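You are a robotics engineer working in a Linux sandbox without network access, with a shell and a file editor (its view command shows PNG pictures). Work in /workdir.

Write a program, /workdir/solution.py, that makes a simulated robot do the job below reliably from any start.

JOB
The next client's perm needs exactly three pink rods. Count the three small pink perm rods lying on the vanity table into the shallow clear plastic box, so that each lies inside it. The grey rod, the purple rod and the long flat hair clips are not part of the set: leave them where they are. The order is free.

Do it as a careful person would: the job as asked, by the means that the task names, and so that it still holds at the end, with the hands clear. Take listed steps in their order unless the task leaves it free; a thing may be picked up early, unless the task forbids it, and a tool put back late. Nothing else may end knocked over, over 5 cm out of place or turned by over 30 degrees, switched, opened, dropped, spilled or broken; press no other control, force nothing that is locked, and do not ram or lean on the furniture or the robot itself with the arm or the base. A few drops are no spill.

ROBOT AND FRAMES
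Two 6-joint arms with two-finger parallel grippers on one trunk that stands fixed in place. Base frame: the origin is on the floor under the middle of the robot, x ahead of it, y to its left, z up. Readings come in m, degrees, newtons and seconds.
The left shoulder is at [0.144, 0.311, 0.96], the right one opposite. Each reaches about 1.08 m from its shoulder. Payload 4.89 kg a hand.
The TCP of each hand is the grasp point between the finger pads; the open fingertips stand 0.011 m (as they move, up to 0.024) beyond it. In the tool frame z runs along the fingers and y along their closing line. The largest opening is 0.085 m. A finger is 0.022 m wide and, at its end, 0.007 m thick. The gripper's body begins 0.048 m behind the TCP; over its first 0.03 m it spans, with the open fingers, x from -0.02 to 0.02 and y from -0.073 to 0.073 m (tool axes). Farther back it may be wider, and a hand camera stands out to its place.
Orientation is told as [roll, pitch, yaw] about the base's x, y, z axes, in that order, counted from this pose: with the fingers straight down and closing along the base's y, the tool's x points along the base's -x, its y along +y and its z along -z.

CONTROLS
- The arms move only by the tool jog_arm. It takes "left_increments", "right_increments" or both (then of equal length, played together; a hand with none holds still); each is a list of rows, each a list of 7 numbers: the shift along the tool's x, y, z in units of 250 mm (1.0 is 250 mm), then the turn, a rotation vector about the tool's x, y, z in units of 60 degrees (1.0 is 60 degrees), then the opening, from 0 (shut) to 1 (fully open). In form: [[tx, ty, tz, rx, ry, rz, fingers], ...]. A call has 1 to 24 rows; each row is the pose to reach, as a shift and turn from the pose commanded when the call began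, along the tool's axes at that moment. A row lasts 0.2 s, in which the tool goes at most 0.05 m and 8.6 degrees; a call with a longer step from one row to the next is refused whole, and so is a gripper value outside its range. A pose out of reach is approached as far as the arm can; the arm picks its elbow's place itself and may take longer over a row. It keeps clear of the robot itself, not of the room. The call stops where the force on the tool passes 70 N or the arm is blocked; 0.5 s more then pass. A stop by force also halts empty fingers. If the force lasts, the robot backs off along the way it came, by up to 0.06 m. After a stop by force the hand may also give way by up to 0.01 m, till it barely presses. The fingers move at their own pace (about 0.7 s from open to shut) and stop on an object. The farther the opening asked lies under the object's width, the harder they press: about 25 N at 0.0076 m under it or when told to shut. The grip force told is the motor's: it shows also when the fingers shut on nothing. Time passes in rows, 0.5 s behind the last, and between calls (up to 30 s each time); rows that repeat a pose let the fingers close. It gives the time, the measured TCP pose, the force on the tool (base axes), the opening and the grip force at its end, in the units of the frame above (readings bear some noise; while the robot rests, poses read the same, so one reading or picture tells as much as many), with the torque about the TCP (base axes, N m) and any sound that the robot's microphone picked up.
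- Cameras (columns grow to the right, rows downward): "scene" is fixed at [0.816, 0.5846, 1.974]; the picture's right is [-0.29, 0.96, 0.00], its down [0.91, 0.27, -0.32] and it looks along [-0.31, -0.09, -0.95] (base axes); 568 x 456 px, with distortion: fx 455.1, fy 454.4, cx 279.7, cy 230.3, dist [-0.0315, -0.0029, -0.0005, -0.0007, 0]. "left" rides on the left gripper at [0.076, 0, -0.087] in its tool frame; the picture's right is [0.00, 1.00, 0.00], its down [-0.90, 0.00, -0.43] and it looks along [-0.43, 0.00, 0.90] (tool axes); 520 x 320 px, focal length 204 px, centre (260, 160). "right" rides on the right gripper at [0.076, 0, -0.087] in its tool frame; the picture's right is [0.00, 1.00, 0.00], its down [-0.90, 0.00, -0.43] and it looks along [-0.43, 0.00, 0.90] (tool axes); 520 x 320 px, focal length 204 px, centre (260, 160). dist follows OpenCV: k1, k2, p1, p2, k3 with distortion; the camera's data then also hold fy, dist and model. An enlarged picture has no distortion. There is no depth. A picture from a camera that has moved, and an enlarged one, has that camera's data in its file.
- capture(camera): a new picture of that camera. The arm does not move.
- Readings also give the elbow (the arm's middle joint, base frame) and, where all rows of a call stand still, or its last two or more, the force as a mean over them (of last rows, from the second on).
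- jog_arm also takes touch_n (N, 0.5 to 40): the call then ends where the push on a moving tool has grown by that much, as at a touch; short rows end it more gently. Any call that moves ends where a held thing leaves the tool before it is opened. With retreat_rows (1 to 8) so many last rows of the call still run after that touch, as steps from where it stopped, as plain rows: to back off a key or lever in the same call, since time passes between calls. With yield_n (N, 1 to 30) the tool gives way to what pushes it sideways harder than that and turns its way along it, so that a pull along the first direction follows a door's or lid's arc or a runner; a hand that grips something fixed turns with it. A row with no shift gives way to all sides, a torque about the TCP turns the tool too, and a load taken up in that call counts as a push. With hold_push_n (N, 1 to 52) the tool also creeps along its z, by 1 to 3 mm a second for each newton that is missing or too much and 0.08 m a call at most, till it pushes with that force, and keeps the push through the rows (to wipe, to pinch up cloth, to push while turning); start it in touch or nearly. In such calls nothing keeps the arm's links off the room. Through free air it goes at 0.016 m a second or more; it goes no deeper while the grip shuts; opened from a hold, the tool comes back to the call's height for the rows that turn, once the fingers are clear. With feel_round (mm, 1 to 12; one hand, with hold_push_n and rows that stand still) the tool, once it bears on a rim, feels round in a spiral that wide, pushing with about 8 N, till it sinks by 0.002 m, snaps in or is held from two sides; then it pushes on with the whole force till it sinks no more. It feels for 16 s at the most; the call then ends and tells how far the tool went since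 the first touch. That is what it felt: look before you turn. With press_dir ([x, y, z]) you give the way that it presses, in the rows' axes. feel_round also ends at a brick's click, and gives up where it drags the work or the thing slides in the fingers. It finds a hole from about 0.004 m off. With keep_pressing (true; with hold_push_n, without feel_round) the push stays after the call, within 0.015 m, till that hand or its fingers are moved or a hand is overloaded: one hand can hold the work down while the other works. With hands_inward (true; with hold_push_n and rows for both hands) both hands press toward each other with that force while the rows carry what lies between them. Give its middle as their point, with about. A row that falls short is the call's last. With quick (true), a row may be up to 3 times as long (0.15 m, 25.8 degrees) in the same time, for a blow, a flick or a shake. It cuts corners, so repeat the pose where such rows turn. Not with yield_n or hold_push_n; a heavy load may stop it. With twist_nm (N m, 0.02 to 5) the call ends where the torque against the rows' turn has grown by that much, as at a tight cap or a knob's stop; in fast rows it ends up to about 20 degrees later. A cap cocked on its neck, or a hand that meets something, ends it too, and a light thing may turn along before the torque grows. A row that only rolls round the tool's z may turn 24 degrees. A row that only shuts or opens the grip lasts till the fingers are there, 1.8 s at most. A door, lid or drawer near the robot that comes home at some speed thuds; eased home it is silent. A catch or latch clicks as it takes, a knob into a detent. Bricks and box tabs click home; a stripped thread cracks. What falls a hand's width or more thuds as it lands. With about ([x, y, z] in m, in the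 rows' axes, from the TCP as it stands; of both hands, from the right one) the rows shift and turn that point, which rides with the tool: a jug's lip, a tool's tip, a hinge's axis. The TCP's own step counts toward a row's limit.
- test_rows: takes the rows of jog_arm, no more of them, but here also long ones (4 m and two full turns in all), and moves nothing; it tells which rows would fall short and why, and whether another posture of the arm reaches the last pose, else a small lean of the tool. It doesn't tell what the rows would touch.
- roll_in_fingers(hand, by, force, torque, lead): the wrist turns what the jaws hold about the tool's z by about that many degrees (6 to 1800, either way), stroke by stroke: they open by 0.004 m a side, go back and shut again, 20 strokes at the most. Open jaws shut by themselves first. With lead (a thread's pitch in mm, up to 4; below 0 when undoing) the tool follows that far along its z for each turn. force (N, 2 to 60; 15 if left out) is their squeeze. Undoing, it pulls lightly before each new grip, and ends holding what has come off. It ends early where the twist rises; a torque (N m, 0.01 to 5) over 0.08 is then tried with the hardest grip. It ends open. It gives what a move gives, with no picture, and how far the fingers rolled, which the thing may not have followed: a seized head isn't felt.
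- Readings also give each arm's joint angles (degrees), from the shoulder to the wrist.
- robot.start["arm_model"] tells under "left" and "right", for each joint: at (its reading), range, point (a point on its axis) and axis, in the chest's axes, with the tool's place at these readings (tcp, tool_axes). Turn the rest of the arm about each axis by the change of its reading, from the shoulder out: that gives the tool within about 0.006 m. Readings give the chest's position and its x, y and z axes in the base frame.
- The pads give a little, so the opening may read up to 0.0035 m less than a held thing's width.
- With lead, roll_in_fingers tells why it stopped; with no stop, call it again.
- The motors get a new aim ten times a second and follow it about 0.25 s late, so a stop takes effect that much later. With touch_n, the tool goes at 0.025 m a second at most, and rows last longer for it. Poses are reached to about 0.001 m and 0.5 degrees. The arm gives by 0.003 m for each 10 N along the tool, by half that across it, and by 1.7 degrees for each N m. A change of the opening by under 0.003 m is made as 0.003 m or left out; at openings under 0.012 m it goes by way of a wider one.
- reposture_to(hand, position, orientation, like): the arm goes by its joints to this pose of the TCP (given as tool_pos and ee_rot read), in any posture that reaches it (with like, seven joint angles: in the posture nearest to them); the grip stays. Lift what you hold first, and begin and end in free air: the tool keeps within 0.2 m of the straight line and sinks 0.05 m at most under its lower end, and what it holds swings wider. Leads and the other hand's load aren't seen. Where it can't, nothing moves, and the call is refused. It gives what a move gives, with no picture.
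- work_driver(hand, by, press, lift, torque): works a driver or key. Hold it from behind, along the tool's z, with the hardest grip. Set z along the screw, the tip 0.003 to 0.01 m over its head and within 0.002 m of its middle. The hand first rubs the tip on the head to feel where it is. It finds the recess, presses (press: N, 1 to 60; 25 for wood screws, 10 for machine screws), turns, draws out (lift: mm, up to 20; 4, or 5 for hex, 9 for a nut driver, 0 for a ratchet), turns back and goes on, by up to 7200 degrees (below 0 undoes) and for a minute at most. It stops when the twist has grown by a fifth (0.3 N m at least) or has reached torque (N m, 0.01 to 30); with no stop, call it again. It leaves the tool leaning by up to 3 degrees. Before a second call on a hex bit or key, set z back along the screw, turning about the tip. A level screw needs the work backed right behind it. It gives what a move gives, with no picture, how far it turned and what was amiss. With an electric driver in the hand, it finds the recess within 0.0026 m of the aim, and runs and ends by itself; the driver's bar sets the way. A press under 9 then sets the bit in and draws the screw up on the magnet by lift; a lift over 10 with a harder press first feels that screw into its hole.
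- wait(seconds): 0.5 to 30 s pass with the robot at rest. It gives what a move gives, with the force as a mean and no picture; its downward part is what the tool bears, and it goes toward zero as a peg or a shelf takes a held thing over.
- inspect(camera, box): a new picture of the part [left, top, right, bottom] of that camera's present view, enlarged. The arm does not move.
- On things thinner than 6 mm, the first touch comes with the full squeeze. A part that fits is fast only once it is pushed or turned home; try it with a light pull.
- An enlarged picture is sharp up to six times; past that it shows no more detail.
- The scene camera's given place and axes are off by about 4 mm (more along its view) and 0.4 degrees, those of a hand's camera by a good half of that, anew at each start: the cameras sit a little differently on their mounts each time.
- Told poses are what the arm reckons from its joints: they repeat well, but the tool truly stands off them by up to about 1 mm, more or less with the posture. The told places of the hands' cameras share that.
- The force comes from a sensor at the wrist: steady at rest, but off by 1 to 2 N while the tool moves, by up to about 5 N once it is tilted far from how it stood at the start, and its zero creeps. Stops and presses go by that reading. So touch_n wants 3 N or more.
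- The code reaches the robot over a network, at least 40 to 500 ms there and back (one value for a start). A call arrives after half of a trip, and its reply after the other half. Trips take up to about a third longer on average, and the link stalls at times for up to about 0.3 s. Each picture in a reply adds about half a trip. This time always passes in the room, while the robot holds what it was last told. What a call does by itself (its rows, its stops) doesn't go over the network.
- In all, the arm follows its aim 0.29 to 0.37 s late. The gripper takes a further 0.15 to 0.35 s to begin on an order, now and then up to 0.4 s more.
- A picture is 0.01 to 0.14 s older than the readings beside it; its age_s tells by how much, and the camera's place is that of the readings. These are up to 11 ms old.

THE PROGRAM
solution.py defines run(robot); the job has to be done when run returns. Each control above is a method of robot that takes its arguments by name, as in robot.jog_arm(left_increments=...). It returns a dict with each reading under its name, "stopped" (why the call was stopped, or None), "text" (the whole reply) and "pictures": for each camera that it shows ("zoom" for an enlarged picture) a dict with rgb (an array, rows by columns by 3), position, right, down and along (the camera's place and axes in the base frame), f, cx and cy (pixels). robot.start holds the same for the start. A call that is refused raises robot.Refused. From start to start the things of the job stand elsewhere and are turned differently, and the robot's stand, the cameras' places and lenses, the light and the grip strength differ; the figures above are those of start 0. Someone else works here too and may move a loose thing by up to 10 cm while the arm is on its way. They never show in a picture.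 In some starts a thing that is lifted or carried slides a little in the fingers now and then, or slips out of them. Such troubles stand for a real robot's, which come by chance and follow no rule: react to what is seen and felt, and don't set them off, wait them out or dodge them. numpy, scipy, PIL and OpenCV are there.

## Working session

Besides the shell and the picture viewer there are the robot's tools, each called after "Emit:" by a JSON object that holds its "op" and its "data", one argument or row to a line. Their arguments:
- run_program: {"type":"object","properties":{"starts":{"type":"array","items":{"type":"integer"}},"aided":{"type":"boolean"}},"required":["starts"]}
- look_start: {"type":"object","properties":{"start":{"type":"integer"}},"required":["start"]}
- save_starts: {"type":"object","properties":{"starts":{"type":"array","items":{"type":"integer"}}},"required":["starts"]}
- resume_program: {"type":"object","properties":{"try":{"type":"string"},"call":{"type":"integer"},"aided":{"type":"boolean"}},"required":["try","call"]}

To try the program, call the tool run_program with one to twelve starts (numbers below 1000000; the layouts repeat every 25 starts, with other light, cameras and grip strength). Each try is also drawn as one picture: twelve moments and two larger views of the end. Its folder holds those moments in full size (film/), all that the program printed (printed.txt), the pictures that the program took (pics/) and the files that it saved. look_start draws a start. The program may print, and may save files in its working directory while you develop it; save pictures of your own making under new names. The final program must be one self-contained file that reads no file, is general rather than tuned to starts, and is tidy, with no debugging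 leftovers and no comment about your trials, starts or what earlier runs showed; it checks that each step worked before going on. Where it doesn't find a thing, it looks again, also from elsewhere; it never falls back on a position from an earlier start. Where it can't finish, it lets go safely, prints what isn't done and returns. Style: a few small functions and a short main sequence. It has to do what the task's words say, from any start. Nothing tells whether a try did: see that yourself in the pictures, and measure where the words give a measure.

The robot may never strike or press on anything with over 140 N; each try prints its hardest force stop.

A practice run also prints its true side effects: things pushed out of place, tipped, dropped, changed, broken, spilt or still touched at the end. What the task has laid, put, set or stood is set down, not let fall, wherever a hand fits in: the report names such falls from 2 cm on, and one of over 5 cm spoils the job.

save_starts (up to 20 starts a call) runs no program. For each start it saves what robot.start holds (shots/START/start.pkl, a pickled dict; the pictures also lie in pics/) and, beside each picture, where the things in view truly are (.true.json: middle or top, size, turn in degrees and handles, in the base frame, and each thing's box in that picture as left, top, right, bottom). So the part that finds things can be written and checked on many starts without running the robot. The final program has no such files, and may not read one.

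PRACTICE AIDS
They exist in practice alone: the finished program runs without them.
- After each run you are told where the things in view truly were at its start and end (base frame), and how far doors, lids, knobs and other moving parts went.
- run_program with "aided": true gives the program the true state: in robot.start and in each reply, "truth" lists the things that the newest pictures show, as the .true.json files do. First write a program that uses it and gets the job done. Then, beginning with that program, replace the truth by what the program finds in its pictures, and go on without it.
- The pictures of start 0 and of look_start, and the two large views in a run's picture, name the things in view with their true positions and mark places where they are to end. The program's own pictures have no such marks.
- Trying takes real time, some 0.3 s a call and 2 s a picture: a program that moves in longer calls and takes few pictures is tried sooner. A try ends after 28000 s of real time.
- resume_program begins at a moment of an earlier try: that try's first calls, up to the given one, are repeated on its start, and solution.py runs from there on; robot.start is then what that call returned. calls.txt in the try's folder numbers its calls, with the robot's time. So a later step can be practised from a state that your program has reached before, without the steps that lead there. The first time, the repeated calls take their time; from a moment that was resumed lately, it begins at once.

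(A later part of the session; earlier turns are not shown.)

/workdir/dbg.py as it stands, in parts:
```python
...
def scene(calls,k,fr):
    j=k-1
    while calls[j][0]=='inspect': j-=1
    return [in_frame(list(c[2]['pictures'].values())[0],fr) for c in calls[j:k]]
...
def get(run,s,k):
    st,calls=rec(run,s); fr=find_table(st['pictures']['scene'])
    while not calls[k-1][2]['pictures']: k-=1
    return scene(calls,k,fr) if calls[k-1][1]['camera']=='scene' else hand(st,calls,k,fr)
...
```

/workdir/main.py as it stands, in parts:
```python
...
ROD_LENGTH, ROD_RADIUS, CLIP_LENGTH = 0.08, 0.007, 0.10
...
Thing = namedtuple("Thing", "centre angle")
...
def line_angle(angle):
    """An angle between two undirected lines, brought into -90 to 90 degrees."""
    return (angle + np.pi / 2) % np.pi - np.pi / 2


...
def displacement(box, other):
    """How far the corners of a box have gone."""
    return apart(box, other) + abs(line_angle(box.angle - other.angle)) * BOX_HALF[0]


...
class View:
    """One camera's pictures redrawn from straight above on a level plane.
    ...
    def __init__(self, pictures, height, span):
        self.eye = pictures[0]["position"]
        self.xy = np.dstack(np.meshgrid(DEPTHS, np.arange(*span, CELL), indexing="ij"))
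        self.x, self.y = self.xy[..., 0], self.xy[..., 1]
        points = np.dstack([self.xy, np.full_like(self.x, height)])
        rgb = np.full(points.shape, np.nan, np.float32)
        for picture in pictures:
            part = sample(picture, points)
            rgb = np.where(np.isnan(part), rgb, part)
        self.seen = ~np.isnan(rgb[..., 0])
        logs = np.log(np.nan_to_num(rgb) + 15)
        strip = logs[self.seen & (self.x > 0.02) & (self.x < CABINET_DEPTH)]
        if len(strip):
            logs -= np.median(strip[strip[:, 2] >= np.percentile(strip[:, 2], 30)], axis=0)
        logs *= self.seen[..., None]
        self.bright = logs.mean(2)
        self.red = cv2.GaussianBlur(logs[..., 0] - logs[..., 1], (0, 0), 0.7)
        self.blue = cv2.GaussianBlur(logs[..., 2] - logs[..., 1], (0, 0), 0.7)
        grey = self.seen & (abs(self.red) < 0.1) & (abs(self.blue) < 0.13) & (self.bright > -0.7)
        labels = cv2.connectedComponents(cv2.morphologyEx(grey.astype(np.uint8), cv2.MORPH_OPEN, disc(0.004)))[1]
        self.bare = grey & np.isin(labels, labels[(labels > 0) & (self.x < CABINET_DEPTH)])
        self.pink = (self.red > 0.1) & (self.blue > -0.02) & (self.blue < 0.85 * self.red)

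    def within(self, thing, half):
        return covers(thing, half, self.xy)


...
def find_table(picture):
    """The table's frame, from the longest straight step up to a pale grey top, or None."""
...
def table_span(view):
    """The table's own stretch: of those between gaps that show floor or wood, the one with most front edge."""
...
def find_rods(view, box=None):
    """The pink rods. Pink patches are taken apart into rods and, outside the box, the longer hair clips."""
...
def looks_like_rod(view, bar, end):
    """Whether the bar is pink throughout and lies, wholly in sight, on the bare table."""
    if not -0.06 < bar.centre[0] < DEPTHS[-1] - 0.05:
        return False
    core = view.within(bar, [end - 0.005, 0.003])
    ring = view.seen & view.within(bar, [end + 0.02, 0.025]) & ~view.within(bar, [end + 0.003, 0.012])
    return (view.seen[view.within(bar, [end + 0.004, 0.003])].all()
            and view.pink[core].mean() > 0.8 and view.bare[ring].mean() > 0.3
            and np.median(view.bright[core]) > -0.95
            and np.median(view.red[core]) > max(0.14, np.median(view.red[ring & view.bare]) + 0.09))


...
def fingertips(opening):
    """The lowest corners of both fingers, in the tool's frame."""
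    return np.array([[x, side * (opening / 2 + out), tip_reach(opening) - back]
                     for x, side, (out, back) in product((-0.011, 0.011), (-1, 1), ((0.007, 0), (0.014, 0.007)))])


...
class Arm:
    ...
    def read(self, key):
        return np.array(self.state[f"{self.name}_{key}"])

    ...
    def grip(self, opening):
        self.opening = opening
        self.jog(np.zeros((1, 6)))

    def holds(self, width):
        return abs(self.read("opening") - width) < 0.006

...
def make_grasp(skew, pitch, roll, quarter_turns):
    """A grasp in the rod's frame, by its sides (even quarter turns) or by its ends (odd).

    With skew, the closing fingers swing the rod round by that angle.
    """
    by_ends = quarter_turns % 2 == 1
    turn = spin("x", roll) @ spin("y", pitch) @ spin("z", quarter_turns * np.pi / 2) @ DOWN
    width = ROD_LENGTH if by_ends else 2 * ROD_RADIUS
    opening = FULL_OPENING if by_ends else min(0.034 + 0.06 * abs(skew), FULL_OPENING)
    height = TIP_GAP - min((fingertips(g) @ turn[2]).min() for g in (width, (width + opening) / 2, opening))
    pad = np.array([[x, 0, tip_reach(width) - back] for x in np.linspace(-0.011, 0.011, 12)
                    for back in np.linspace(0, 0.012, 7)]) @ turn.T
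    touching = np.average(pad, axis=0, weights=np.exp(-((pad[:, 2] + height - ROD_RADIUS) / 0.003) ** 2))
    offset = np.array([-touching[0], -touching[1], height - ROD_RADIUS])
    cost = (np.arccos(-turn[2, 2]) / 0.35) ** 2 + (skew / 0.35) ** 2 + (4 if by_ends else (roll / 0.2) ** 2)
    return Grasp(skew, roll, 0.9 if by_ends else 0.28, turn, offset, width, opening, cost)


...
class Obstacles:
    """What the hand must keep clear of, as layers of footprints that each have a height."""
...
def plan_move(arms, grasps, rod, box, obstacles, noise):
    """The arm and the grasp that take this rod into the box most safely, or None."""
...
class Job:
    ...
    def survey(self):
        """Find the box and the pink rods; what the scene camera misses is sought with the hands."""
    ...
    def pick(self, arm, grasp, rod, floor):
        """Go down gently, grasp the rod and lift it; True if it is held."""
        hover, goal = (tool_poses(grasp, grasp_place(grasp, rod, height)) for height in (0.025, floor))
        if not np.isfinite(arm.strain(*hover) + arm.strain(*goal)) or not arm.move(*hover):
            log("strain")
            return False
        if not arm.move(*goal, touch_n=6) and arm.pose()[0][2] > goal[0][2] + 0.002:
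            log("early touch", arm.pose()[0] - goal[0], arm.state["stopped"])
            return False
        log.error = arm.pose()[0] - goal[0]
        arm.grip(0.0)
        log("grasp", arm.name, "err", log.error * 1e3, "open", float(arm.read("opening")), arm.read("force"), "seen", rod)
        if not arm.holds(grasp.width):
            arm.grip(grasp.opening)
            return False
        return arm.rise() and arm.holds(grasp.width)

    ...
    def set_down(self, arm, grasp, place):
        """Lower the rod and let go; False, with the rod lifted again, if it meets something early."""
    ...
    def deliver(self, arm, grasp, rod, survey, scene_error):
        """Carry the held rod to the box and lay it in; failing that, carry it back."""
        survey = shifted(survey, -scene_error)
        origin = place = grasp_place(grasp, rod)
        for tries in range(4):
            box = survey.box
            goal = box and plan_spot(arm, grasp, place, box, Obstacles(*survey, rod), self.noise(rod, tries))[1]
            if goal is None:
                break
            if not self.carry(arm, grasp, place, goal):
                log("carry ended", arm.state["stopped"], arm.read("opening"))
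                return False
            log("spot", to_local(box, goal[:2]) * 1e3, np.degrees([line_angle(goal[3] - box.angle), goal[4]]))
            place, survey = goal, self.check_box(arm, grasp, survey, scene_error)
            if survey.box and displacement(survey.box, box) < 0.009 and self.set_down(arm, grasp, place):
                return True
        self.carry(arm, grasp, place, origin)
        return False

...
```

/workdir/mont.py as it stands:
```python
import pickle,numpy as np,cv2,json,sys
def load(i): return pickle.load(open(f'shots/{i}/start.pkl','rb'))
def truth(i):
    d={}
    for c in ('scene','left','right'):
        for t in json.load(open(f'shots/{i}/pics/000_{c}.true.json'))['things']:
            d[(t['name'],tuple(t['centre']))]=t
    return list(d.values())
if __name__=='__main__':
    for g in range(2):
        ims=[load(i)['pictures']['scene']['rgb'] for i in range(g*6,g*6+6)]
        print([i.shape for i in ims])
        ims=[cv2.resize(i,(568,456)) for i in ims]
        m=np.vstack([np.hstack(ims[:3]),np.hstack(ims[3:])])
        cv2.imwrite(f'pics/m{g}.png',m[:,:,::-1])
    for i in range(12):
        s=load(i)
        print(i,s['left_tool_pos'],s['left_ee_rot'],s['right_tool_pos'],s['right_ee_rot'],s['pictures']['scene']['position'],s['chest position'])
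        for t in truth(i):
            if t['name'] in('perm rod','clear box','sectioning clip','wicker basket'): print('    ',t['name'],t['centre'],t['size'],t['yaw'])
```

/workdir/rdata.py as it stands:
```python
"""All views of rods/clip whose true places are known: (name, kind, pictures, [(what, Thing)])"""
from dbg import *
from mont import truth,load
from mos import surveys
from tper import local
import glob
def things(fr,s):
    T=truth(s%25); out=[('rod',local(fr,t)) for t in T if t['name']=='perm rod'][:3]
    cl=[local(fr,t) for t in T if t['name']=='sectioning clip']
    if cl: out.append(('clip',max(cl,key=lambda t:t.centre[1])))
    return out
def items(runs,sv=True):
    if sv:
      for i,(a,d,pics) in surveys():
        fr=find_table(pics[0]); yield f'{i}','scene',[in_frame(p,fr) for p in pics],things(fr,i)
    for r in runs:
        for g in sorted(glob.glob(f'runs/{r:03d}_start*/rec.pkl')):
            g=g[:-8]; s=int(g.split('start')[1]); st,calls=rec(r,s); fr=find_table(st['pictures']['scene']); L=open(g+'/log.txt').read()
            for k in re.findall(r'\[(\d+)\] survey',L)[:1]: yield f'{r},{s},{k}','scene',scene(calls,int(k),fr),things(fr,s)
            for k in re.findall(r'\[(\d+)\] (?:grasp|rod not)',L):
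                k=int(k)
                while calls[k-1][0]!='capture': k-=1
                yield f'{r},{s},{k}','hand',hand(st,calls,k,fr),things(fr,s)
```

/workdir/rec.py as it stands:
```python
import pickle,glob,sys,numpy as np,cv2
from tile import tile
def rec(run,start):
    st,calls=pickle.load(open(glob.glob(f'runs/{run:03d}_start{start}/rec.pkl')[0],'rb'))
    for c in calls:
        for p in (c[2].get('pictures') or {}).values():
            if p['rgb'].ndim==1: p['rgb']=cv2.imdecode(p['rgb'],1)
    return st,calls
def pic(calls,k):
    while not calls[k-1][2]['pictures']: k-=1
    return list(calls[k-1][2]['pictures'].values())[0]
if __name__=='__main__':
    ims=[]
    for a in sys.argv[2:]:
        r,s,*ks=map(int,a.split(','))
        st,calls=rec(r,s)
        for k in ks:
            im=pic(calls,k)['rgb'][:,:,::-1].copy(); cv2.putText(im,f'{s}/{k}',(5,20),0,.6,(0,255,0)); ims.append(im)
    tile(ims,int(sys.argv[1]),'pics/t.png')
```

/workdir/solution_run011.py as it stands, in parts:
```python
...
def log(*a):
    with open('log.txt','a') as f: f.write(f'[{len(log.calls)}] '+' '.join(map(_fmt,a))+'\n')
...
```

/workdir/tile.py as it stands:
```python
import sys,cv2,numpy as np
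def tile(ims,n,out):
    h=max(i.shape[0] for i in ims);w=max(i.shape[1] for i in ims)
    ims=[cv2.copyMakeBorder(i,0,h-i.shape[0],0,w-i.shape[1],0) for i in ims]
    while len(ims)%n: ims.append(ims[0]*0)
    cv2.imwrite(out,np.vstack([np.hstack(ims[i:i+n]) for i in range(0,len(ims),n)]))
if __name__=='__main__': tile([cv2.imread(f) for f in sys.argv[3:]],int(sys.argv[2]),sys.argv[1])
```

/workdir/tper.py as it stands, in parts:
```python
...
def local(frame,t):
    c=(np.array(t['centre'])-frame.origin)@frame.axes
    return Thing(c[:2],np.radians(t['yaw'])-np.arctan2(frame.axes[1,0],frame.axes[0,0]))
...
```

```bash
cd /workdir && cut -c1-170 runs/013_start178/log.txt; for s in 165 176 184; do echo == $s; grep -v " spot \| survey " runs/013_start$s/log.txt | cut -c1-140; done
```

```text
[3] span [-341.3 1134.7]
[9] FAULT stale rods
[9] survey (0.077,0.534,-8) [(0.059,0.255,-26) (0.058,0.811,56) (0.196,0.350,-83)] 0.5583
[9] plan (0.058,0.811,56) left skew/lean/roll [8.0 27.8 -7.0] 0.014 12.94
[12] rod not where it was (0.058,0.811,56) []
[20] FAULT stale box
[20] survey (0.077,0.444,9) [(0.049,0.316,-26) (0.048,0.751,56) (0.186,0.411,-83)] 0.5593
[20] plan (0.048,0.751,56) left skew/lean/roll [0.0 16.5 -7.0] 0.014 2.205
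[26] grasp left err [-0.4 0.4 -0.7] open 0.014 [0.4 -0.6 0.9] seen (0.043,0.755,56)
[28] spot [-0.0 -13.0] [0.0 8.0]
[29] box (0.072,0.448,9) None 0.2409
[32] scene box (0.071,0.537,-8) 0.5011 [(0.155,0.223,-69) (0.181,0.415,-83)]
[33] spot [15.0 0.0] [0.0 8.0]
[34] box (0.071,0.537,-8) (0.070,0.537,-8) 0.339
[35] down [0.1 0.0 0.2] None 0.014 [0.7 -0.2 0.6]
[45] survey (0.077,0.534,-8) [(0.049,0.315,-25) (0.061,0.531,-8) (0.186,0.411,-83)] 0.561
[45] plan (0.186,0.411,-83) right skew/lean/roll [48.0 27.0 0.0] 0.014 17.32
[51] STOP jog_arm stopped in row 1 (right hand): the force on the tool passed 
[51] grasp right err [-0.3 -0.2 0.0] open 0 [-0.3 1.9 4.6] seen (0.181,0.412,-82)
[61] survey (0.077,0.534,-8) [(0.049,0.316,-25) (0.061,0.531,-8) (0.186,0.418,-37)] 0.5544
[61] plan (0.049,0.316,-25) right skew/lean/roll [0.0 0.0 0.0] 0.014 1.383
[67] grasp right err [0.3 -0.2 0.4] open 0.0137 [0.2 0.1 -0.2] seen (0.046,0.317,-25)
[69] spot [-60.0 -0.0] [90.0 8.0]
[70] box (0.075,0.536,-8) (0.070,0.537,-8) 0.3067
[71] down [0.2 -0.4 1.3] None 0.014 [-0.4 0.3 1.6]
[81] FAULT blind
[81] survey None [] 0.5574
[83] close look [305.2 905.2] (0.066,0.539,-8) [(0.056,0.536,-8)]
[85] close look [503.2 1103.2] (0.066,0.539,-8) [(0.056,0.536,-8)]
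[88] close look [-498.8 101.2] (0.066,0.539,-8) [(0.056,0.536,-8)]
[90] close look [-300.8 299.2] (0.066,0.539,-8) [(0.056,0.536,-8)]
[92] close look [-102.8 497.2] (0.066,0.539,-8) [(0.056,0.536,-8)]
[94] close look [95.2 695.2] (0.066,0.539,-8) [(0.058,0.541,-8) (0.182,0.421,-35)]
[95] plan (0.182,0.421,-35) right skew/lean/roll [-8.0 10.6 -7.0] 0.014 5.144
[101] grasp right err [0.2 0.1 -0.2] open 0.0152 [0.0 -0.3 1.7] seen (0.178,0.423,-37)
[103] spot [-60.0 -0.0] [-60.0 8.0]
[104] box (0.062,0.541,-8) (0.070,0.537,-9) 0.2369
[105] spot [-60.0 0.0] [-60.0 -8.0]
[106] box (0.070,0.537,-9) (0.070,0.535,-9) 0.2753
[107] STOP jog_arm stopped in row 3 (right hand): the force on the tool changed
[107] down [0.6 0.5 12.6] stopped in row 3 (right hand): the force on the tool changed 0.0152 [0.3 0.2 0.9]
[109] spot [-60.0 0.0] [-90.0 -8.0]
[110] box (0.070,0.535,-9) (0.072,0.535,-9) 0.2935
[111] STOP jog_arm stopped in row 3 (right hand): the force on the tool changed
[111] down [0.8 0.6 12.4] stopped in row 3 (right hand): the force on the tool changed 0.0148 [0.7 0.0 1.1]
[113] spot [-60.0 0.0] [75.0 -8.0]
[114] box (0.072,0.535,-9) (0.072,0.538,-8) 0.2633
[115] STOP jog_arm stopped in row 3 (right hand): the force on the tool changed
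[115] down [-0.1 -0.3 12.6] stopped in row 3 (right hand): the force on the tool changed 0.0148 [0.5 -0.2 0.7]
[128] survey (0.077,0.534,-8) [(0.061,0.531,-8) (0.137,0.517,82) (0.186,0.417,-44)] 0.5578
[128] plan (0.186,0.417,-44) right skew/lean/roll [0.0 22.1 -7.0] 0.014 18.1
[134] grasp right err [0.0 -0.2 -0.1] open 0.016 [1.0 -0.1 -0.1] seen (0.182,0.418,-44)
[136] spot [30.0 -26.0] [15.0 0.0]
[137] box (0.073,0.535,-8) (0.070,0.536,-8) 0.3088
[138] down [0.9 -0.3 0.3] None 0.016 [-0.4 0.1 -1.3]
[148] survey (0.077,0.534,-8) [(0.050,0.559,8) (0.061,0.524,-6) (0.137,0.517,82)] 0.5656
== 165
[3] span [-381.2 1139.8]
[9] FAULT stale rods
[9] plan (0.027,0.889,-76) left skew/lean/roll [-48.0 32.0 0.0] 0.014 10.98
[12] rod not where it was (0.027,0.889,-76) []
[20] FAULT stale box
[20] plan (0.017,0.829,-76) left skew/lean/roll [-8.0 27.8 -7.0] 0.014 4.644
[26] grasp left err [-0.2 0.0 -0.4] open 0.014 [-0.9 -0.9 0.0] seen (0.018,0.828,-76)
[29] box (0.074,0.488,-42) None 0.103
[32] scene box (0.073,0.578,-60) 0.4323 [(0.055,0.500,56) (0.173,0.330,8) (0.190,0.254,42)]
[34] box (0.073,0.578,-60) (0.072,0.577,-60) 0.331
[35] down [-0.3 0.4 -0.4] None 0.014 [0.2 -0.6 -0.4]
[45] plan (0.173,0.331,8) right skew/lean/roll [8.0 0.0 0.0] 0.014 1.186
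[51] grasp right err [-0.6 0.2 -0.1] open 0.014 [0.0 0.1 0.2] seen (0.174,0.329,7)
[52] FAULT slip
[55] carry ended None 0
[63] plan (0.072,0.382,21) left skew/lean/roll [0.0 8.0 0.0] 0.014 0.7782
[69] grasp left err [-0.4 -0.1 0.1] open 0.0159 [0.0 -0.6 0.2] seen (0.074,0.382,21)
[72] box (0.075,0.578,-60) (0.072,0.577,-59) 0.3419
[73] down [0.5 -0.7 -0.1] None 0.0159 [0.0 -0.6 1.0]
[83] FAULT blind
[85] close look [451.3 1051.3] None []
[88] close look [-538.7 61.3] None []
[90] close look [-340.7 259.3] None []
[92] close look [-142.7 457.3] None []
[94] close look [55.3 655.3] None [(0.069,0.597,31) (0.089,0.562,30) (0.173,0.128,-57)]
[96] close look [253.3 853.3] (0.071,0.579,-59) [(0.173,0.128,-57) (0.067,0.591,31) (0.087,0.557,30)]
[97] plan (0.173,0.128,-57) right skew/lean/roll [16.0 21.0 0.0] 0.014 10.94
[100] rod not where it was (0.173,0.128,-57) [(0.184,0.252,40)]
[108] plan (0.189,0.255,42) right skew/lean/roll [0.0 16.5 7.0] 0.014 6.034
[114] grasp right err [0.3 0.2 0.2] open 0.0143 [0.0 0.1 0.2] seen (0.190,0.254,42)
[117] box (0.074,0.577,-60) (0.072,0.576,-59) 0.3832
[118] down [0.1 0.1 -0.4] None 0.0143 [0.4 0.6 0.0]
== 176
[3] span [-1480.2 1477.8]
[9] FAULT stale rods
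[9] plan (0.075,0.761,56) left skew/lean/roll [8.0 10.6 -7.0] 0.014 7.021
[12] rod not where it was (0.075,0.761,56) [(0.071,0.710,57)]
[20] FAULT stale box
[20] plan (0.064,0.701,57) left skew/lean/roll [0.0 0.0 0.0] 0.014 0.6295
[26] grasp left err [-0.1 -0.3 -0.2] open 0.0139 [0.0 0.4 1.3] seen (0.072,0.712,58)
[29] box (0.074,0.487,18) (0.078,0.570,-0) 0.2504
[31] box (0.078,0.570,-0) (0.076,0.573,0) 0.3261
[32] down [0.3 -0.2 -0.2] None 0.0139 [0.4 0.7 0.9]
[42] plan (0.115,0.407,6) left skew/lean/roll [0.0 0.0 0.0] 0.014 1.03
[48] grasp left err [-0.3 0.3 -0.8] open 0.0136 [0.5 0.2 0.9] seen (0.128,0.412,6)
[49] FAULT slip
[52] carry ended None 0
[60] plan (0.083,0.432,37) left skew/lean/roll [0.0 0.0 0.0] 0.014 0.9073
[66] grasp left err [-0.1 0.2 0.4] open 0.016 [-0.2 0.5 0.7] seen (0.095,0.440,38)
[69] box (0.078,0.574,0) (0.074,0.571,0) 0.2826
[70] down [0.5 -0.3 -0.0] None 0.016 [0.3 0.9 1.3]
[80] FAULT blind
[82] close look [-278.7 321.3] None []
[84] close look [-80.7 519.3] None [(0.086,0.342,-12)]
[86] close look [129.3 729.3] (0.076,0.569,0) [(0.063,0.566,-0) (0.084,0.344,-14) (0.165,0.171,-67)]
[88] close look [342.3 942.3] (0.076,0.569,0) [(0.165,0.171,-67) (0.063,0.566,-1) (0.075,0.350,-8)]
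[90] close look [540.3 1140.3] (0.076,0.569,0) [(0.165,0.171,-67) (0.075,0.350,-8) (0.063,0.564,-4) (0.143,0.575,89)]
[92] close look [738.3 1338.3] (0.076,0.569,0) [(0.165,0.171,-67) (0.075,0.350,-8) (0.063,0.564,-4) (0.143,0.575,89)]
[94] close look [936.3 1536.3] (0.076,0.569,0) [(0.165,0.171,-67) (0.075,0.350,-8) (0.063,0.564,-4) (0.143,0.575,89)]
[96] plan (0.075,0.350,-8) left skew/lean/roll [0.0 8.0 0.0] 0.014 11.72
[102] grasp left err [-0.3 0.5 0.1] open 0.0139 [0.2 -0.6 0.7] seen (0.086,0.343,-13)
[105] box (0.087,0.562,0) (0.076,0.573,0) 0.2172
[107] box (0.076,0.573,0) (0.074,0.574,0) 0.2574
[108] STOP jog_arm stopped in row 3 (left hand): the force on the tool changed 
[108] down [0.5 -0.1 9.4] stopped in row 3 (left hand): the force on the tool changed  0.0139 [0.6 -0.9 0.6]
[111] box (0.074,0.574,0) (0.074,0.573,0) 0.2458
[112] STOP jog_arm stopped in row 3 (left hand): the force on the tool changed 
[112] down [0.4 -0.4 8.5] stopped in row 3 (left hand): the force on the tool changed  0.0139 [0.9 -1.1 1.0]
[115] box (0.074,0.573,0) (0.076,0.572,-0) 0.2886
[116] STOP jog_arm stopped in row 3 (left hand): the force on the tool changed 
[116] down [0.4 0.1 9.2] stopped in row 3 (left hand): the force on the tool changed  0.0139 [-1.2 1.9 1.9]
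[129] plan (0.075,0.345,-13) left skew/lean/roll [-8.0 15.0 0.0] 0.014 14.06
[135] grasp left err [-0.6 0.2 0.3] open 0.0156 [-0.2 2.7 1.5] seen (0.086,0.347,-13)
[138] box (0.077,0.568,0) (0.074,0.573,0) 0.2612
[139] down [0.6 -0.0 0.9] None 0.0156 [1.0 2.4 0.4]
== 184
[3] span [-1480.2 1480.8]
[9] FAULT stale rods
[9] plan (0.066,0.910,-31) left skew/lean/roll [0.0 0.0 0.0] 0.014 1.249
[12] rod not where it was (0.066,0.910,-31) []
[20] FAULT stale box
[20] plan (0.056,0.850,-31) left skew/lean/roll [0.0 0.0 0.0] 0.014 1.338
[26] grasp left err [0.1 -0.0 0.2] open 0.0136 [0.1 0.2 0.2] seen (0.060,0.842,-31)
[29] box (0.089,0.408,33) None 0.2355
[32] scene box None 0.1593 [(0.078,0.189,72) (0.143,0.299,-19) (0.170,0.168,-68)]
[44] plan (0.139,0.308,-19) left skew/lean/roll [0.0 0.0 0.0] 0.014 0.5925
[50] grasp left err [-0.1 -0.1 -0.1] open 0.014 [0.2 -0.2 0.1] seen (0.143,0.301,-19)
[51] FAULT slip
[54] carry ended None 0
[62] plan (0.074,0.197,72) left skew/lean/roll [0.0 0.0 0.0] 0.014 1.058
[68] grasp left err [-0.1 -0.2 0.0] open 0.0136 [0.4 -0.4 0.7] seen (0.076,0.195,73)
[71] box (0.086,0.504,15) (0.085,0.499,15) 0.326
[72] STOP jog_arm stopped in row 4 (left hand): the force on the tool changed 
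[72] down [-0.3 0.2 3.3] stopped in row 4 (left hand): the force on the tool changed  0.014 [0.4 -0.6 1.1]
[82] FAULT blind
[84] close look [-127.2 472.8] None [(0.077,0.330,-5)]
[86] close look [84.3 684.3] (0.085,0.501,15) [(0.059,0.482,16) (0.076,0.329,-6)]
[88] close look [291.3 891.3] (0.085,0.501,15) [(0.059,0.479,16) (0.055,0.843,-35) (0.076,0.331,-8)]
[90] close look [489.3 1089.3] (0.085,0.501,15) [(0.059,0.479,16) (0.076,0.331,-8) (0.057,0.841,-30)]
[92] close look [687.3 1287.3] (0.085,0.501,15) [(0.059,0.479,16) (0.076,0.331,-8) (0.058,0.841,-31)]
[95] close look [-523.2 76.8] (0.085,0.501,15) [(0.059,0.479,16) (0.076,0.331,-8) (0.058,0.841,-31)]
[97] close look [-325.2 274.8] (0.085,0.501,15) [(0.059,0.479,16) (0.076,0.331,-8) (0.058,0.841,-31)]
[98] plan (0.076,0.331,-8) left skew/lean/roll [0.0 0.0 0.0] 0.014 0.5536
[104] grasp left err [-0.4 -0.3 0.0] open 0.0161 [0.3 -0.3 0.3] seen (0.079,0.327,-7)
[107] box (0.088,0.498,15) (0.089,0.500,15) 0.2147
[108] down [0.3 -0.0 0.0] None 0.0161 [0.5 -0.1 0.3]
[118] plan (0.055,0.847,-31) left skew/lean/roll [-16.0 15.0 0.0] 0.014 7.138
[124] grasp left err [-0.2 -0.1 -0.1] open 0.0161 [-0.1 -0.8 1.9] seen (0.059,0.840,-31)
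[127] box (0.089,0.499,15) (0.086,0.498,15) 0.3071
[128] down [-0.1 -0.2 0.3] None 0.0143 [1.0 0.2 0.8]
```

```bash
cd /workdir && python3 - <<'P'
from rec import rec
import numpy as np
for r,s,ks in ((13,178,range(47,54)),(9,103,range(31,36))):
    st,calls=rec(r,s)
    for k in ks:
        n,kw,o=calls[k-1]
        print(k,n,{a:(len(b) if isinstance(b,list) else b) for a,b in kw.items()},o.get('right_tool_pos'),o.get('right_ee_rot'),o.get('right_force'),o.get('right_ft_torque'),o.get('right_opening'),(o.get('stopped') or '')[:400])
P
python3 dbg.py 13,178,45,0.42 13,178,48,0.42 13,178,61,0.42 13,165,94,0.17; ls runs/013_start178/film; sed -n 45,56p runs/013_start178/calls.txt | cut -c1-200
```

```text
47 jog_arm {'right_increments': 10} [0.8188, -0.2338, 0.8948] [0.1, -27.3, -80.1] [0.6, 0.5, -0.6] [-0.1, 0.11, -0.05] 0.0852 
48 capture {'camera': 'right'} None None None None None 
49 jog_arm {'right_increments': 3} [0.8157, -0.2283, 0.8734] [0.5, -27.0, -79.4] [0.8, -0.1, -0.2] [0.0, 0.14, -0.04] 0.0852 
50 jog_arm {'right_increments': 4, 'touch_n': 6} [0.8154, -0.2281, 0.8479] [-0.3, -26.9, -79.0] [0.9, -0.3, -0.1] [0.04, 0.15, -0.06] 0.0852 
51 jog_arm {'right_increments': 1} [0.8171, -0.2265, 0.8604] [0.6, -27.1, -79.4] [-0.3, 1.9, 4.6] [-0.05, 0.05, -0.01] 0.0 stopped in row 1 (right hand): the force on the tool passed its limit at 111 N (the readings are from after the stop); the commanded pose is now the measured one
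52 jog_arm {'right_increments': 1} [0.8168, -0.2264, 0.8602] [0.4, -27.2, -79.3] [0.7, 0.2, -1.1] [-0.1, 0.11, -0.05] 0.084 
53 jog_arm {'right_increments': 3} [0.8165, -0.2268, 0.8803] [0.4, -27.1, -79.3] [0.9, 0.4, -1.6] [-0.15, 0.13, -0.07] 0.084 
31 capture {'camera': 'right'} None None None None None 
32 jog_arm {'right_increments': 3} [0.8106, -0.2307, 0.8762] [-14.8, 7.7, 48.8] [0.4, 0.6, 1.3] [-0.03, 0.07, -0.04] 0.0335 
33 jog_arm {'right_increments': 4, 'touch_n': 6} [0.8109, -0.2306, 0.8513] [-15.3, 7.7, 48.7] [-0.3, 0.7, 1.5] [-0.05, -0.03, 0.0] 0.0335 
34 jog_arm {'right_increments': 1} [0.8115, -0.2303, 0.8574] [-15.7, 7.3, 48.7] [-0.3, -0.1, 10.9] [0.04, -0.12, -0.02] 0.0 
35 jog_arm {'right_increments': 1} [0.8114, -0.2302, 0.8576] [-15.7, 7.3, 48.7] [0.0, -0.3, 0.2] [0.04, -0.01, -0.01] 0.0338 
00_0s.png
01_6s.png
02_36s.png
03_49s.png
04_66s.png
05_95s.png
06_110s.png
07_130s.png
08_155s.png
09_186s.png
10_229s.png
11_253s.png
45 66.9 s inspect
46 75.4 s jog_arm
47 78.2 s jog_arm
48 78.2 s capture
49 80.0 s jog_arm
50 82.1 s jog_arm
51 84.3 s jog_arm
52 86.7 s jog_arm
53 88.0 s jog_arm
54 90.8 s jog_arm
55 94.7 s jog_arm
56 94.8 s capture
```

View /workdir/pics/t.png

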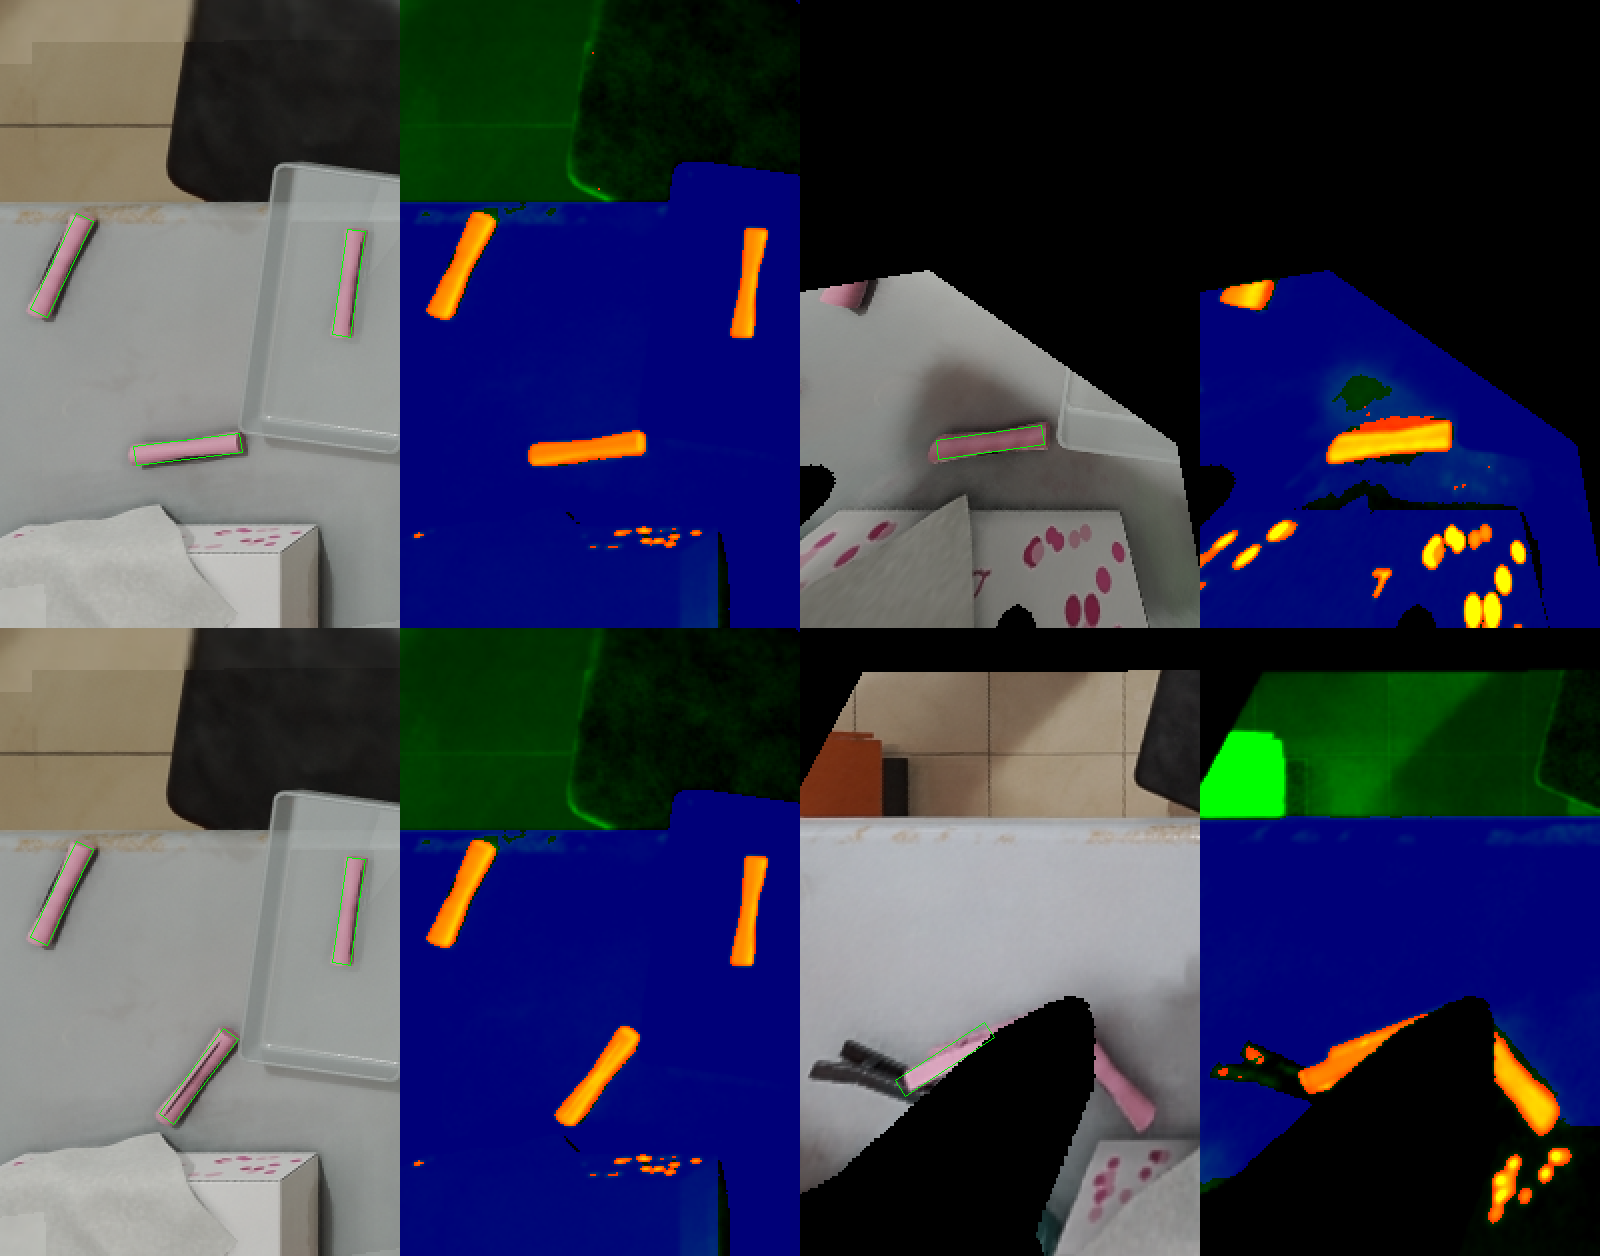

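```bash
cd /workdir && python3 - <<'P'
import glob,re
R=[]
for g in sorted(glob.glob('runs/*/log.txt')):
    p=None
    for l in open(g):
        m=re.search(r'plan .*skew/lean/roll \[(\S+) (\S+) (\S+)\] (\S+) (\S+)',l)
        if m: p=tuple(map(float,m.groups()))
        m=re.search(r'grasp \w+ err \[.*?\] open (\S+) \[(\S+) (\S+) (\S+)\]',l)
        if m and p: R.append((p[3],abs(p[0]),p[1],abs(p[2]),p[4],float(m[1]),float(m[4]),g[5:-8])); p=None
print(len(R))
for r in sorted(R):
    if r[0]>.05 or r[1]>0 or r[2]>20 or r[3]>7: print(r)
P
cat tper.py | head -20; cat mos.py
```

```text
116
(0.014, 0.0, 8.0, 8.0, 1.538, 0.0144, 1.1, '009_start100')
(0.014, 0.0, 17.0, 8.0, 2.29, 0.014, 0.5, '009_start103')
(0.014, 0.0, 17.0, 15.0, 5.975, 0.0, 10.9, '009_start103')
(0.014, 0.0, 21.0, 0.0, 6.917, 0.014, 0.7, '012_start171')
(0.014, 0.0, 22.1, 7.0, 2.758, 0.0143, 1.2, '012_start168')
(0.014, 0.0, 22.1, 7.0, 2.869, 0.0144, 0.3, '012_start173')
(0.014, 0.0, 22.1, 7.0, 18.1, 0.016, -0.1, '013_start178')
(0.014, 0.0, 22.1, 7.0, 22.95, 0.0149, 0.5, '011_start152')
(0.014, 0.0, 32.0, 0.0, 4.461, 0.014, 1.0, '011_start160')
(0.014, 0.0, 32.0, 0.0, 4.531, 0.0139, 0.3, '011_start152')
(0.014, 8.0, 0.0, 0.0, 0.8791, 0.014, 0.4, '012_start165')
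(0.014, 8.0, 0.0, 0.0, 1.186, 0.014, 0.2, '013_start165')
(0.014, 8.0, 0.0, 0.0, 1.882, 0.016, 0.3, '009_start105')
(0.014, 8.0, 0.0, 0.0, 3.32, 0.016, 0.3, '009_start105')
(0.014, 8.0, 8.0, 0.0, 0.9004, 0.014, 0.0, '012_start172')
(0.014, 8.0, 8.0, 0.0, 1.377, 0.0141, 0.5, '012_start175')
(0.014, 8.0, 8.0, 0.0, 2.056, 0.0141, 1.0, '009_start105')
(0.014, 8.0, 10.6, 7.0, 5.144, 0.0152, 1.7, '013_start178')
(0.014, 8.0, 15.0, 0.0, 4.783, 0.014, -0.1, '012_start166')
(0.014, 8.0, 15.0, 0.0, 14.06, 0.0156, 1.5, '013_start176')
(0.014, 8.0, 16.5, 7.0, 3.879, 0.0144, 1.6, '012_start167')
(0.014, 8.0, 27.8, 7.0, 4.155, 0.014, 0.8, '010_start114')
(0.014, 8.0, 27.8, 7.0, 4.447, 0.0149, 0.0, '012_start165')
(0.014, 8.0, 27.8, 7.0, 4.644, 0.014, 0.0, '013_start165')
(0.014, 8.0, 32.7, 7.0, 5.423, 0.0145, 1.2, '012_start171')
(0.014, 8.0, 36.6, 7.0, 6.378, 0.014, 0.4, '012_start169')
(0.014, 8.0, 40.5, 7.0, 7.329, 0.014, 0.8, '010_start114')
(0.014, 16.0, 0.0, 0.0, 3.231, 0.016, 0.4, '009_start100')
(0.014, 16.0, 15.0, 0.0, 7.138, 0.0161, 1.9, '013_start184')
(0.014, 16.0, 15.0, 0.0, 33.37, 0.014, -0.3, '011_start160')
(0.014, 24.0, 21.0, 0.0, 13.8, 0.014, -0.1, '011_start163')
(0.014, 24.0, 36.0, 0.0, 6.833, 0.0161, 3.0, '011_start157')
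(0.014, 32.0, 40.0, 0.0, 9.653, 0.0164, 2.6, '011_start163')
(0.014, 48.0, 21.0, 0.0, 11.68, 0.0156, 6.0, '010_start128')
(0.014, 48.0, 27.0, 0.0, 17.32, 0.0, 4.6, '013_start178')
(0.014, 48.0, 44.0, 0.0, 14.07, 0.0165, 4.1, '010_start111')
(0.08, 0.0, 8.0, 8.0, 5.491, 0.08, -0.2, '011_start156')
(0.08, 0.0, 8.0, 8.0, 23.83, 0.0799, 0.7, '009_start103')
(0.08, 0.0, 15.0, 15.0, 10.42, 0.0799, 1.3, '010_start111')
(0.08, 0.0, 27.0, 27.0, 7.14, 0.0809, 1.1, '011_start154')
(0.08, 0.0, 27.0, 27.0, 9.59, 0.0805, -1.6, '011_start154')
(0.08, 0.0, 40.0, 40.0, 14.03, 0.08, 3.3, '009_start105')
(0.08, 0.0, 40.0, 40.0, 16.48, 0.08, 0.6, '009_start105')
(0.08, 0.0, 40.0, 40.0, 19.61, 0.08, 2.6, '009_start105')
(0.08, 0.0, 44.0, 44.0, 10.56, 0.0799, 4.9, '012_start166')
(0.08, 0.0, 44.0, 44.0, 11.48, 0.08, 0.9, '009_start105')
(0.08, 0.0, 44.0, 44.0, 11.78, 0.08, 1.0, '009_start105')
(0.08, 0.0, 44.0, 44.0, 13.06, 0.0801, 3.0, '010_start130')
(0.08, 0.0, 44.0, 44.0, 21.05, 0.08, 0.7, '009_start105')
from main import *
import pickle,glob,time,sys
from mont import truth
from mos import surveys
def local(frame,t):
    c=(np.array(t['centre'])-frame.origin)@frame.axes
    return Thing(c[:2],np.radians(t['yaw'])-np.arctan2(frame.axes[1,0],frame.axes[0,0]))
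if __name__=='__main__':
  for i,(a,d,pics) in surveys():
    fr=find_table(pics[0]); P=[in_frame(p,fr) for p in pics]
    T=truth(i); tr=[local(fr,t) for t in T if t['name']=='perm rod'][:3]; tb=[local(fr,t) for t in T if t['name']=='clear box'][0]
    t0=time.time(); v=View(P,ROD_RADIUS,(-.3,1.3)); rods=find_rods(v); t1=time.time()
    b=find_box(P,(-.3,1.3)); t2=time.time()
    E=[]
    for r in rods:
        t=min(tr,key=lambda t:apart(t,r)); E.append([*(r.centre-t.centre)*1e3,np.degrees(line_angle(r.angle-t.angle))])
    E=np.array(E)
    print(i,len(rods),E.round(1).tolist(),'box',None if b is None else (((b.centre-tb.centre)*1e3-E[:,:2].mean(0)).round(1),np.degrees(line_angle(b.angle-tb.angle)).round(1)),round(find_box.score,2),round(t1-t0,1),round(t2-t1,1))
from core import *
from tile import tile
import glob
from mont import truth
PX=.0015
def surveys():
    for f in sorted(glob.glob('runs/008_start*/survey.pkl')):
        yield int(f.split('start')[1].split('/')[0]),pickle.load(open(f,'rb'))
def grid(a,d,z,s0,s1):
    U,V=np.meshgrid(np.arange(-.1,.3,PX),np.arange(s0,s1,PX),indexing='ij')
    return np.dstack([np.cos(a)*(U+d)-np.sin(a)*V,np.sin(a)*(U+d)+np.cos(a)*V,0*U+z])
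if __name__=='__main__':
  ims=[]
  for i,(a,d,pics) in surveys():
    G=grid(a,d,.827,.05,1.1); im=sample(pics[0],G)
    for p in pics[1:]:
        s=sample(p,G); im=np.where(np.isnan(s),im,s)
    ims.append(np.nan_to_num(im).astype(np.uint8)[:,:,::-1].copy()); cv2.putText(ims[-1],f'{i} {len(pics)}',(5,20),0,.7,(0,255,0))
  tile(ims[:12],3,'pics/t.png')
```

```bash
cd /workdir && python3 - <<'P'
s=open('main.py').read()
def rep(a,b):
    global s
    assert s.count(a)==1,(s.count(a),a)
    s=s.replace(a,b)
rep('''    With skew, the closing fingers swing the rod round by that angle.
''','''    With skew, the closing fingers swing the rod round by that angle. If they also lean,
    one pad meets the rod above its axis and may ride up on it.
''')
rep('''    cost = (np.arccos(-turn[2, 2]) / 0.35) ** 2 + (skew / 0.35) ** 2 + (4 if by_ends else (roll / 0.2) ** 2)
''','''    above_axis = height + (fingertips((width + opening) / 2)[::2] @ turn[2]).max() - ROD_RADIUS
    ride = min(np.arctan2(np.tan(abs(skew)), np.tan(abs(pitch))), np.arcsin(np.clip(above_axis / ROD_RADIUS, 0, 1)))
    cost = ((np.arccos(-turn[2, 2]) / 0.35) ** 2 + (skew / 0.35) ** 2 + (ride / 0.2) ** 2
            + (4 if by_ends else (roll / 0.2) ** 2))
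''')
rep('''    def holds(self, width):''','''    def close_on(self, width):
        """Shut the fingers step by step; False as soon as they ride up on something."""
        load = self.read("force")[2]
        for opening in np.append(np.arange(width, self.opening - 0.004, 0.007)[::-1], 0.0):
            self.grip(opening)
            if self.state["stopped"] or self.read("force")[2] > load + 14:
                return False
        return self.holds(width)

    def holds(self, width):''')
rep('''        arm.grip(0.0)
        log("grasp"''','''        held = arm.close_on(grasp.width)
        log("grasp"''')
rep('''        if not arm.holds(grasp.width):
            arm.grip(grasp.opening)''','''        if not held:
            arm.grip(grasp.opening)''')
rep('''        self.seen = ~np.isnan(rgb[..., 0])
''','''        self.seen = np.pad(~np.isnan(rgb[1:-1, 1:-1, 0]), 1)
''')
rep('''view.seen[view.within(bar, [end + 0.004, 0.003])].all()''','''view.seen[view.within(bar, [end + 0.004, 0.0055])].all()''')
rep('''            if survey.box and displacement(survey.box, box) < 0.009 and self.set_down(arm, grasp, place):
                return True
''','''            if survey.box and displacement(survey.box, box) < 0.009:
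                if self.set_down(arm, grasp, place):
                    return True
                survey.rods.append(Thing(place[:2], place[3]))      # something lies there
''')
open('main.py','w').write(s)
P
cat > tplan.py <<'P'
from rdata import *
import time
class Fake:
    def __init__(s,st): s.start=st
done=set()
for g in sorted(glob.glob('runs/01[0-2]_start*/rec.pkl')):
    r=int(g[5:8]); s=int(g[:-8].split('start')[1])
    if s%2!=int(sys.argv[1]): continue
    st,calls=rec(r,s); fr=find_table(st['pictures']['scene']); k=int(re.findall(r'\[(\d+)\] survey',open(g[:-7]+'log.txt').read())[0])
    P=scene(calls,k,fr); job=Job(Fake(st),fr); sp=table_span(View(P[:1],0,(-1.3,1.4)))
    v=View(P,ROD_RADIUS,sp); rods=find_rods(v); tb=local(fr,[t for t in truth(s%25) if t['name']=='clear box'][0])
    T=[t for w,t in things(fr,s) if w=='rod']; tb=Thing(tb.centre+np.mean([x.centre for x in rods],0)-np.mean([x.centre for x in T],0),tb.angle)
    for x in rods:
        ob=Obstacles(v,tb,[o for o in rods if o is not x],x)
        pl=plan_move(job.arms,job.grasps,x,tb,ob,np.zeros)
        if not pl: print(s,'NONE'); continue
        arm,g=pl
        if plan_move.cost>5 or abs(g.skew)>.2: print(s,x.centre.round(2),round(np.degrees(line_angle(x.angle))),arm.name,np.degrees([g.skew,np.arccos(-g.turn[2,2]),g.roll]).round(),g.width,'cost %.1f own %.1f'%(plan_move.cost,g.cost),flush=True)
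P
python3 - <<'P'
from main import *
for sk in (0,8,16,24,32,48):
    print(sk,[round(float(make_grasp(np.radians(sk),np.radians(p),0,0).cost),1) for p in (0,8,15,21,27,36,44)])
P
(python3 tplan.py 0 > tp0.out 2>&1 &); python3 tplan.py 1; sleep 10; cat tp0.out
```

```text
0 [0.0, 0.2, 0.6, 1.1, 1.8, 3.2, 4.8]
8 [0.2, 0.3, 1.0, 4.3, 3.8, 4.3, 5.5]
16 [0.6, 0.8, 1.8, 7.5, 9.0, 7.4, 7.5]
24 [1.4, 1.6, 3.1, 9.9, 16.1, 12.2, 10.9]
32 [2.5, 2.7, 5.1, 13.4, 24.0, 18.4, 15.6]
48 [5.7, 6.1, 11.9, 25.1, 40.1, 33.5, 28.8]
111 [0.09 0.87] -35 left [32. 48.  0.] 0.014 cost 23.7 own 14.8
111 [0.19 0.32] -68 right [  0.  21. -21.] 0.08 cost 9.3 own 5.1
157 [0.07 0.73] 68 left [-8. 37. -7.] 0.014 cost 7.9 own 4.8
163 [0.11 0.82] 86 left [  0.  44. -44.] 0.08 cost 9.8 own 8.8
163 [0.18 0.39] -13 right [-16.   8.   0.] 0.014 cost 5.2 own 0.8
165 [0.02 0.83] -76 left [  0.  21. -21.] 0.08 cost 6.0 own 5.1
165 [0.19 0.26] 42 right [ 0. 17.  7.] 0.014 cost 5.7 own 1.1
169 [0.1  0.72] -11 left [ 0. 41. -7.] 0.014 cost 7.5 own 4.5
171 [0.04 0.82] 52 left [ 0. 33. -7.] 0.014 cost 5.8 own 3.0
114 [0.1  0.87] 7 left [ 0. 41. -7.] 0.014 cost 7.6 own 4.5
128 [0.18 0.42] -83 right [48. 15.  0.] 0.014 cost 16.7 own 11.9
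130 [0.05 0.95] -51 left [  0.  44. -44.] 0.08 cost 13.1 own 8.8
154 [0.06 0.76] -67 left [  0.  27. -27.] 0.08 cost 7.0 own 5.8
156 [0.19 0.33] 69 right [ 0.  8. -8.] 0.08 cost 5.5 own 4.2
160 [0.19 0.51] -4 right [-16.   8.   0.] 0.014 cost 25.0 own 0.8
166 [0.09 0.76] 85 left [  0.  44. -44.] 0.08 cost 10.6 own 8.8
```

```bash
cd /workdir && cat tp0.out; (python3 rtest.py 12 > rt1.out 2>&1 &); python3 rtest.py 9 10 11; cat rt1.out; python3 - <<'P'
from dbg import *
for r,s,k,sp in ((13,165,94,(.0553,.6553)),(13,176,86,(.1293,.7293)),(13,178,32,(.448-.265,.448+.265)),(13,184,32,(.408-.265,.408+.265))):
    print(s,k,[x.centre.round(3) for x in find_rods(View(get(r,s,k),ROD_RADIUS,sp))])
P
```

```text
114 [0.1  0.87] 7 left [ 0. 41. -7.] 0.014 cost 7.6 own 4.5
128 [0.18 0.42] -83 right [48. 15.  0.] 0.014 cost 16.7 own 11.9
130 [0.05 0.95] -51 left [  0.  44. -44.] 0.08 cost 13.1 own 8.8
154 [0.06 0.76] -67 left [  0.  27. -27.] 0.08 cost 7.0 own 5.8
156 [0.19 0.33] 69 right [ 0.  8. -8.] 0.08 cost 5.5 own 4.2
160 [0.19 0.51] -4 right [-16.   8.   0.] 0.014 cost 25.0 own 0.8
166 [0.09 0.76] 85 left [  0.  44. -44.] 0.08 cost 10.6 own 8.8
9,103,31 grasp []
200
12,169,57 grasp [[0.048, 0.144], [0.159, 0.198]]
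123
165 94 [array([0.069, 0.597]), array([0.089, 0.562])]
176 86 [array([0.063, 0.566]), array([0.084, 0.344])]
178 32 [array([0.186, 0.411])]
184 32 [array([0.074, 0.197]), array([0.139, 0.307])]
```

```bash
cd /workdir && python3 dbg.py 9,103,31,0.42 12,169,57,0.19; grep -n "def looks_like_rod" -A 13 main.py
```

```text
260:def looks_like_rod(view, bar, end):
261-    """Whether the bar is pink throughout and lies, wholly in sight, on the bare table."""
262-    if not -0.06 < bar.centre[0] < DEPTHS[-1] - 0.05:
263-        return False
264-    core = view.within(bar, [end - 0.005, 0.003])
265-    ring = view.seen & view.within(bar, [end + 0.02, 0.025]) & ~view.within(bar, [end + 0.003, 0.012])
266-    return (view.seen[view.within(bar, [end + 0.004, 0.0055])].all()
267-            and view.pink[core].mean() > 0.8 and view.bare[ring].mean() > 0.3
268-            and np.median(view.bright[core]) > -0.95
269-            and np.median(view.red[core]) > max(0.14, np.median(view.red[ring & view.bare]) + 0.09))
270-
271-
272-def bright_lines(bright, valid):
273-    """How clearly, against the picture's grain, each cell lies on a thin bright line along its row."""
```

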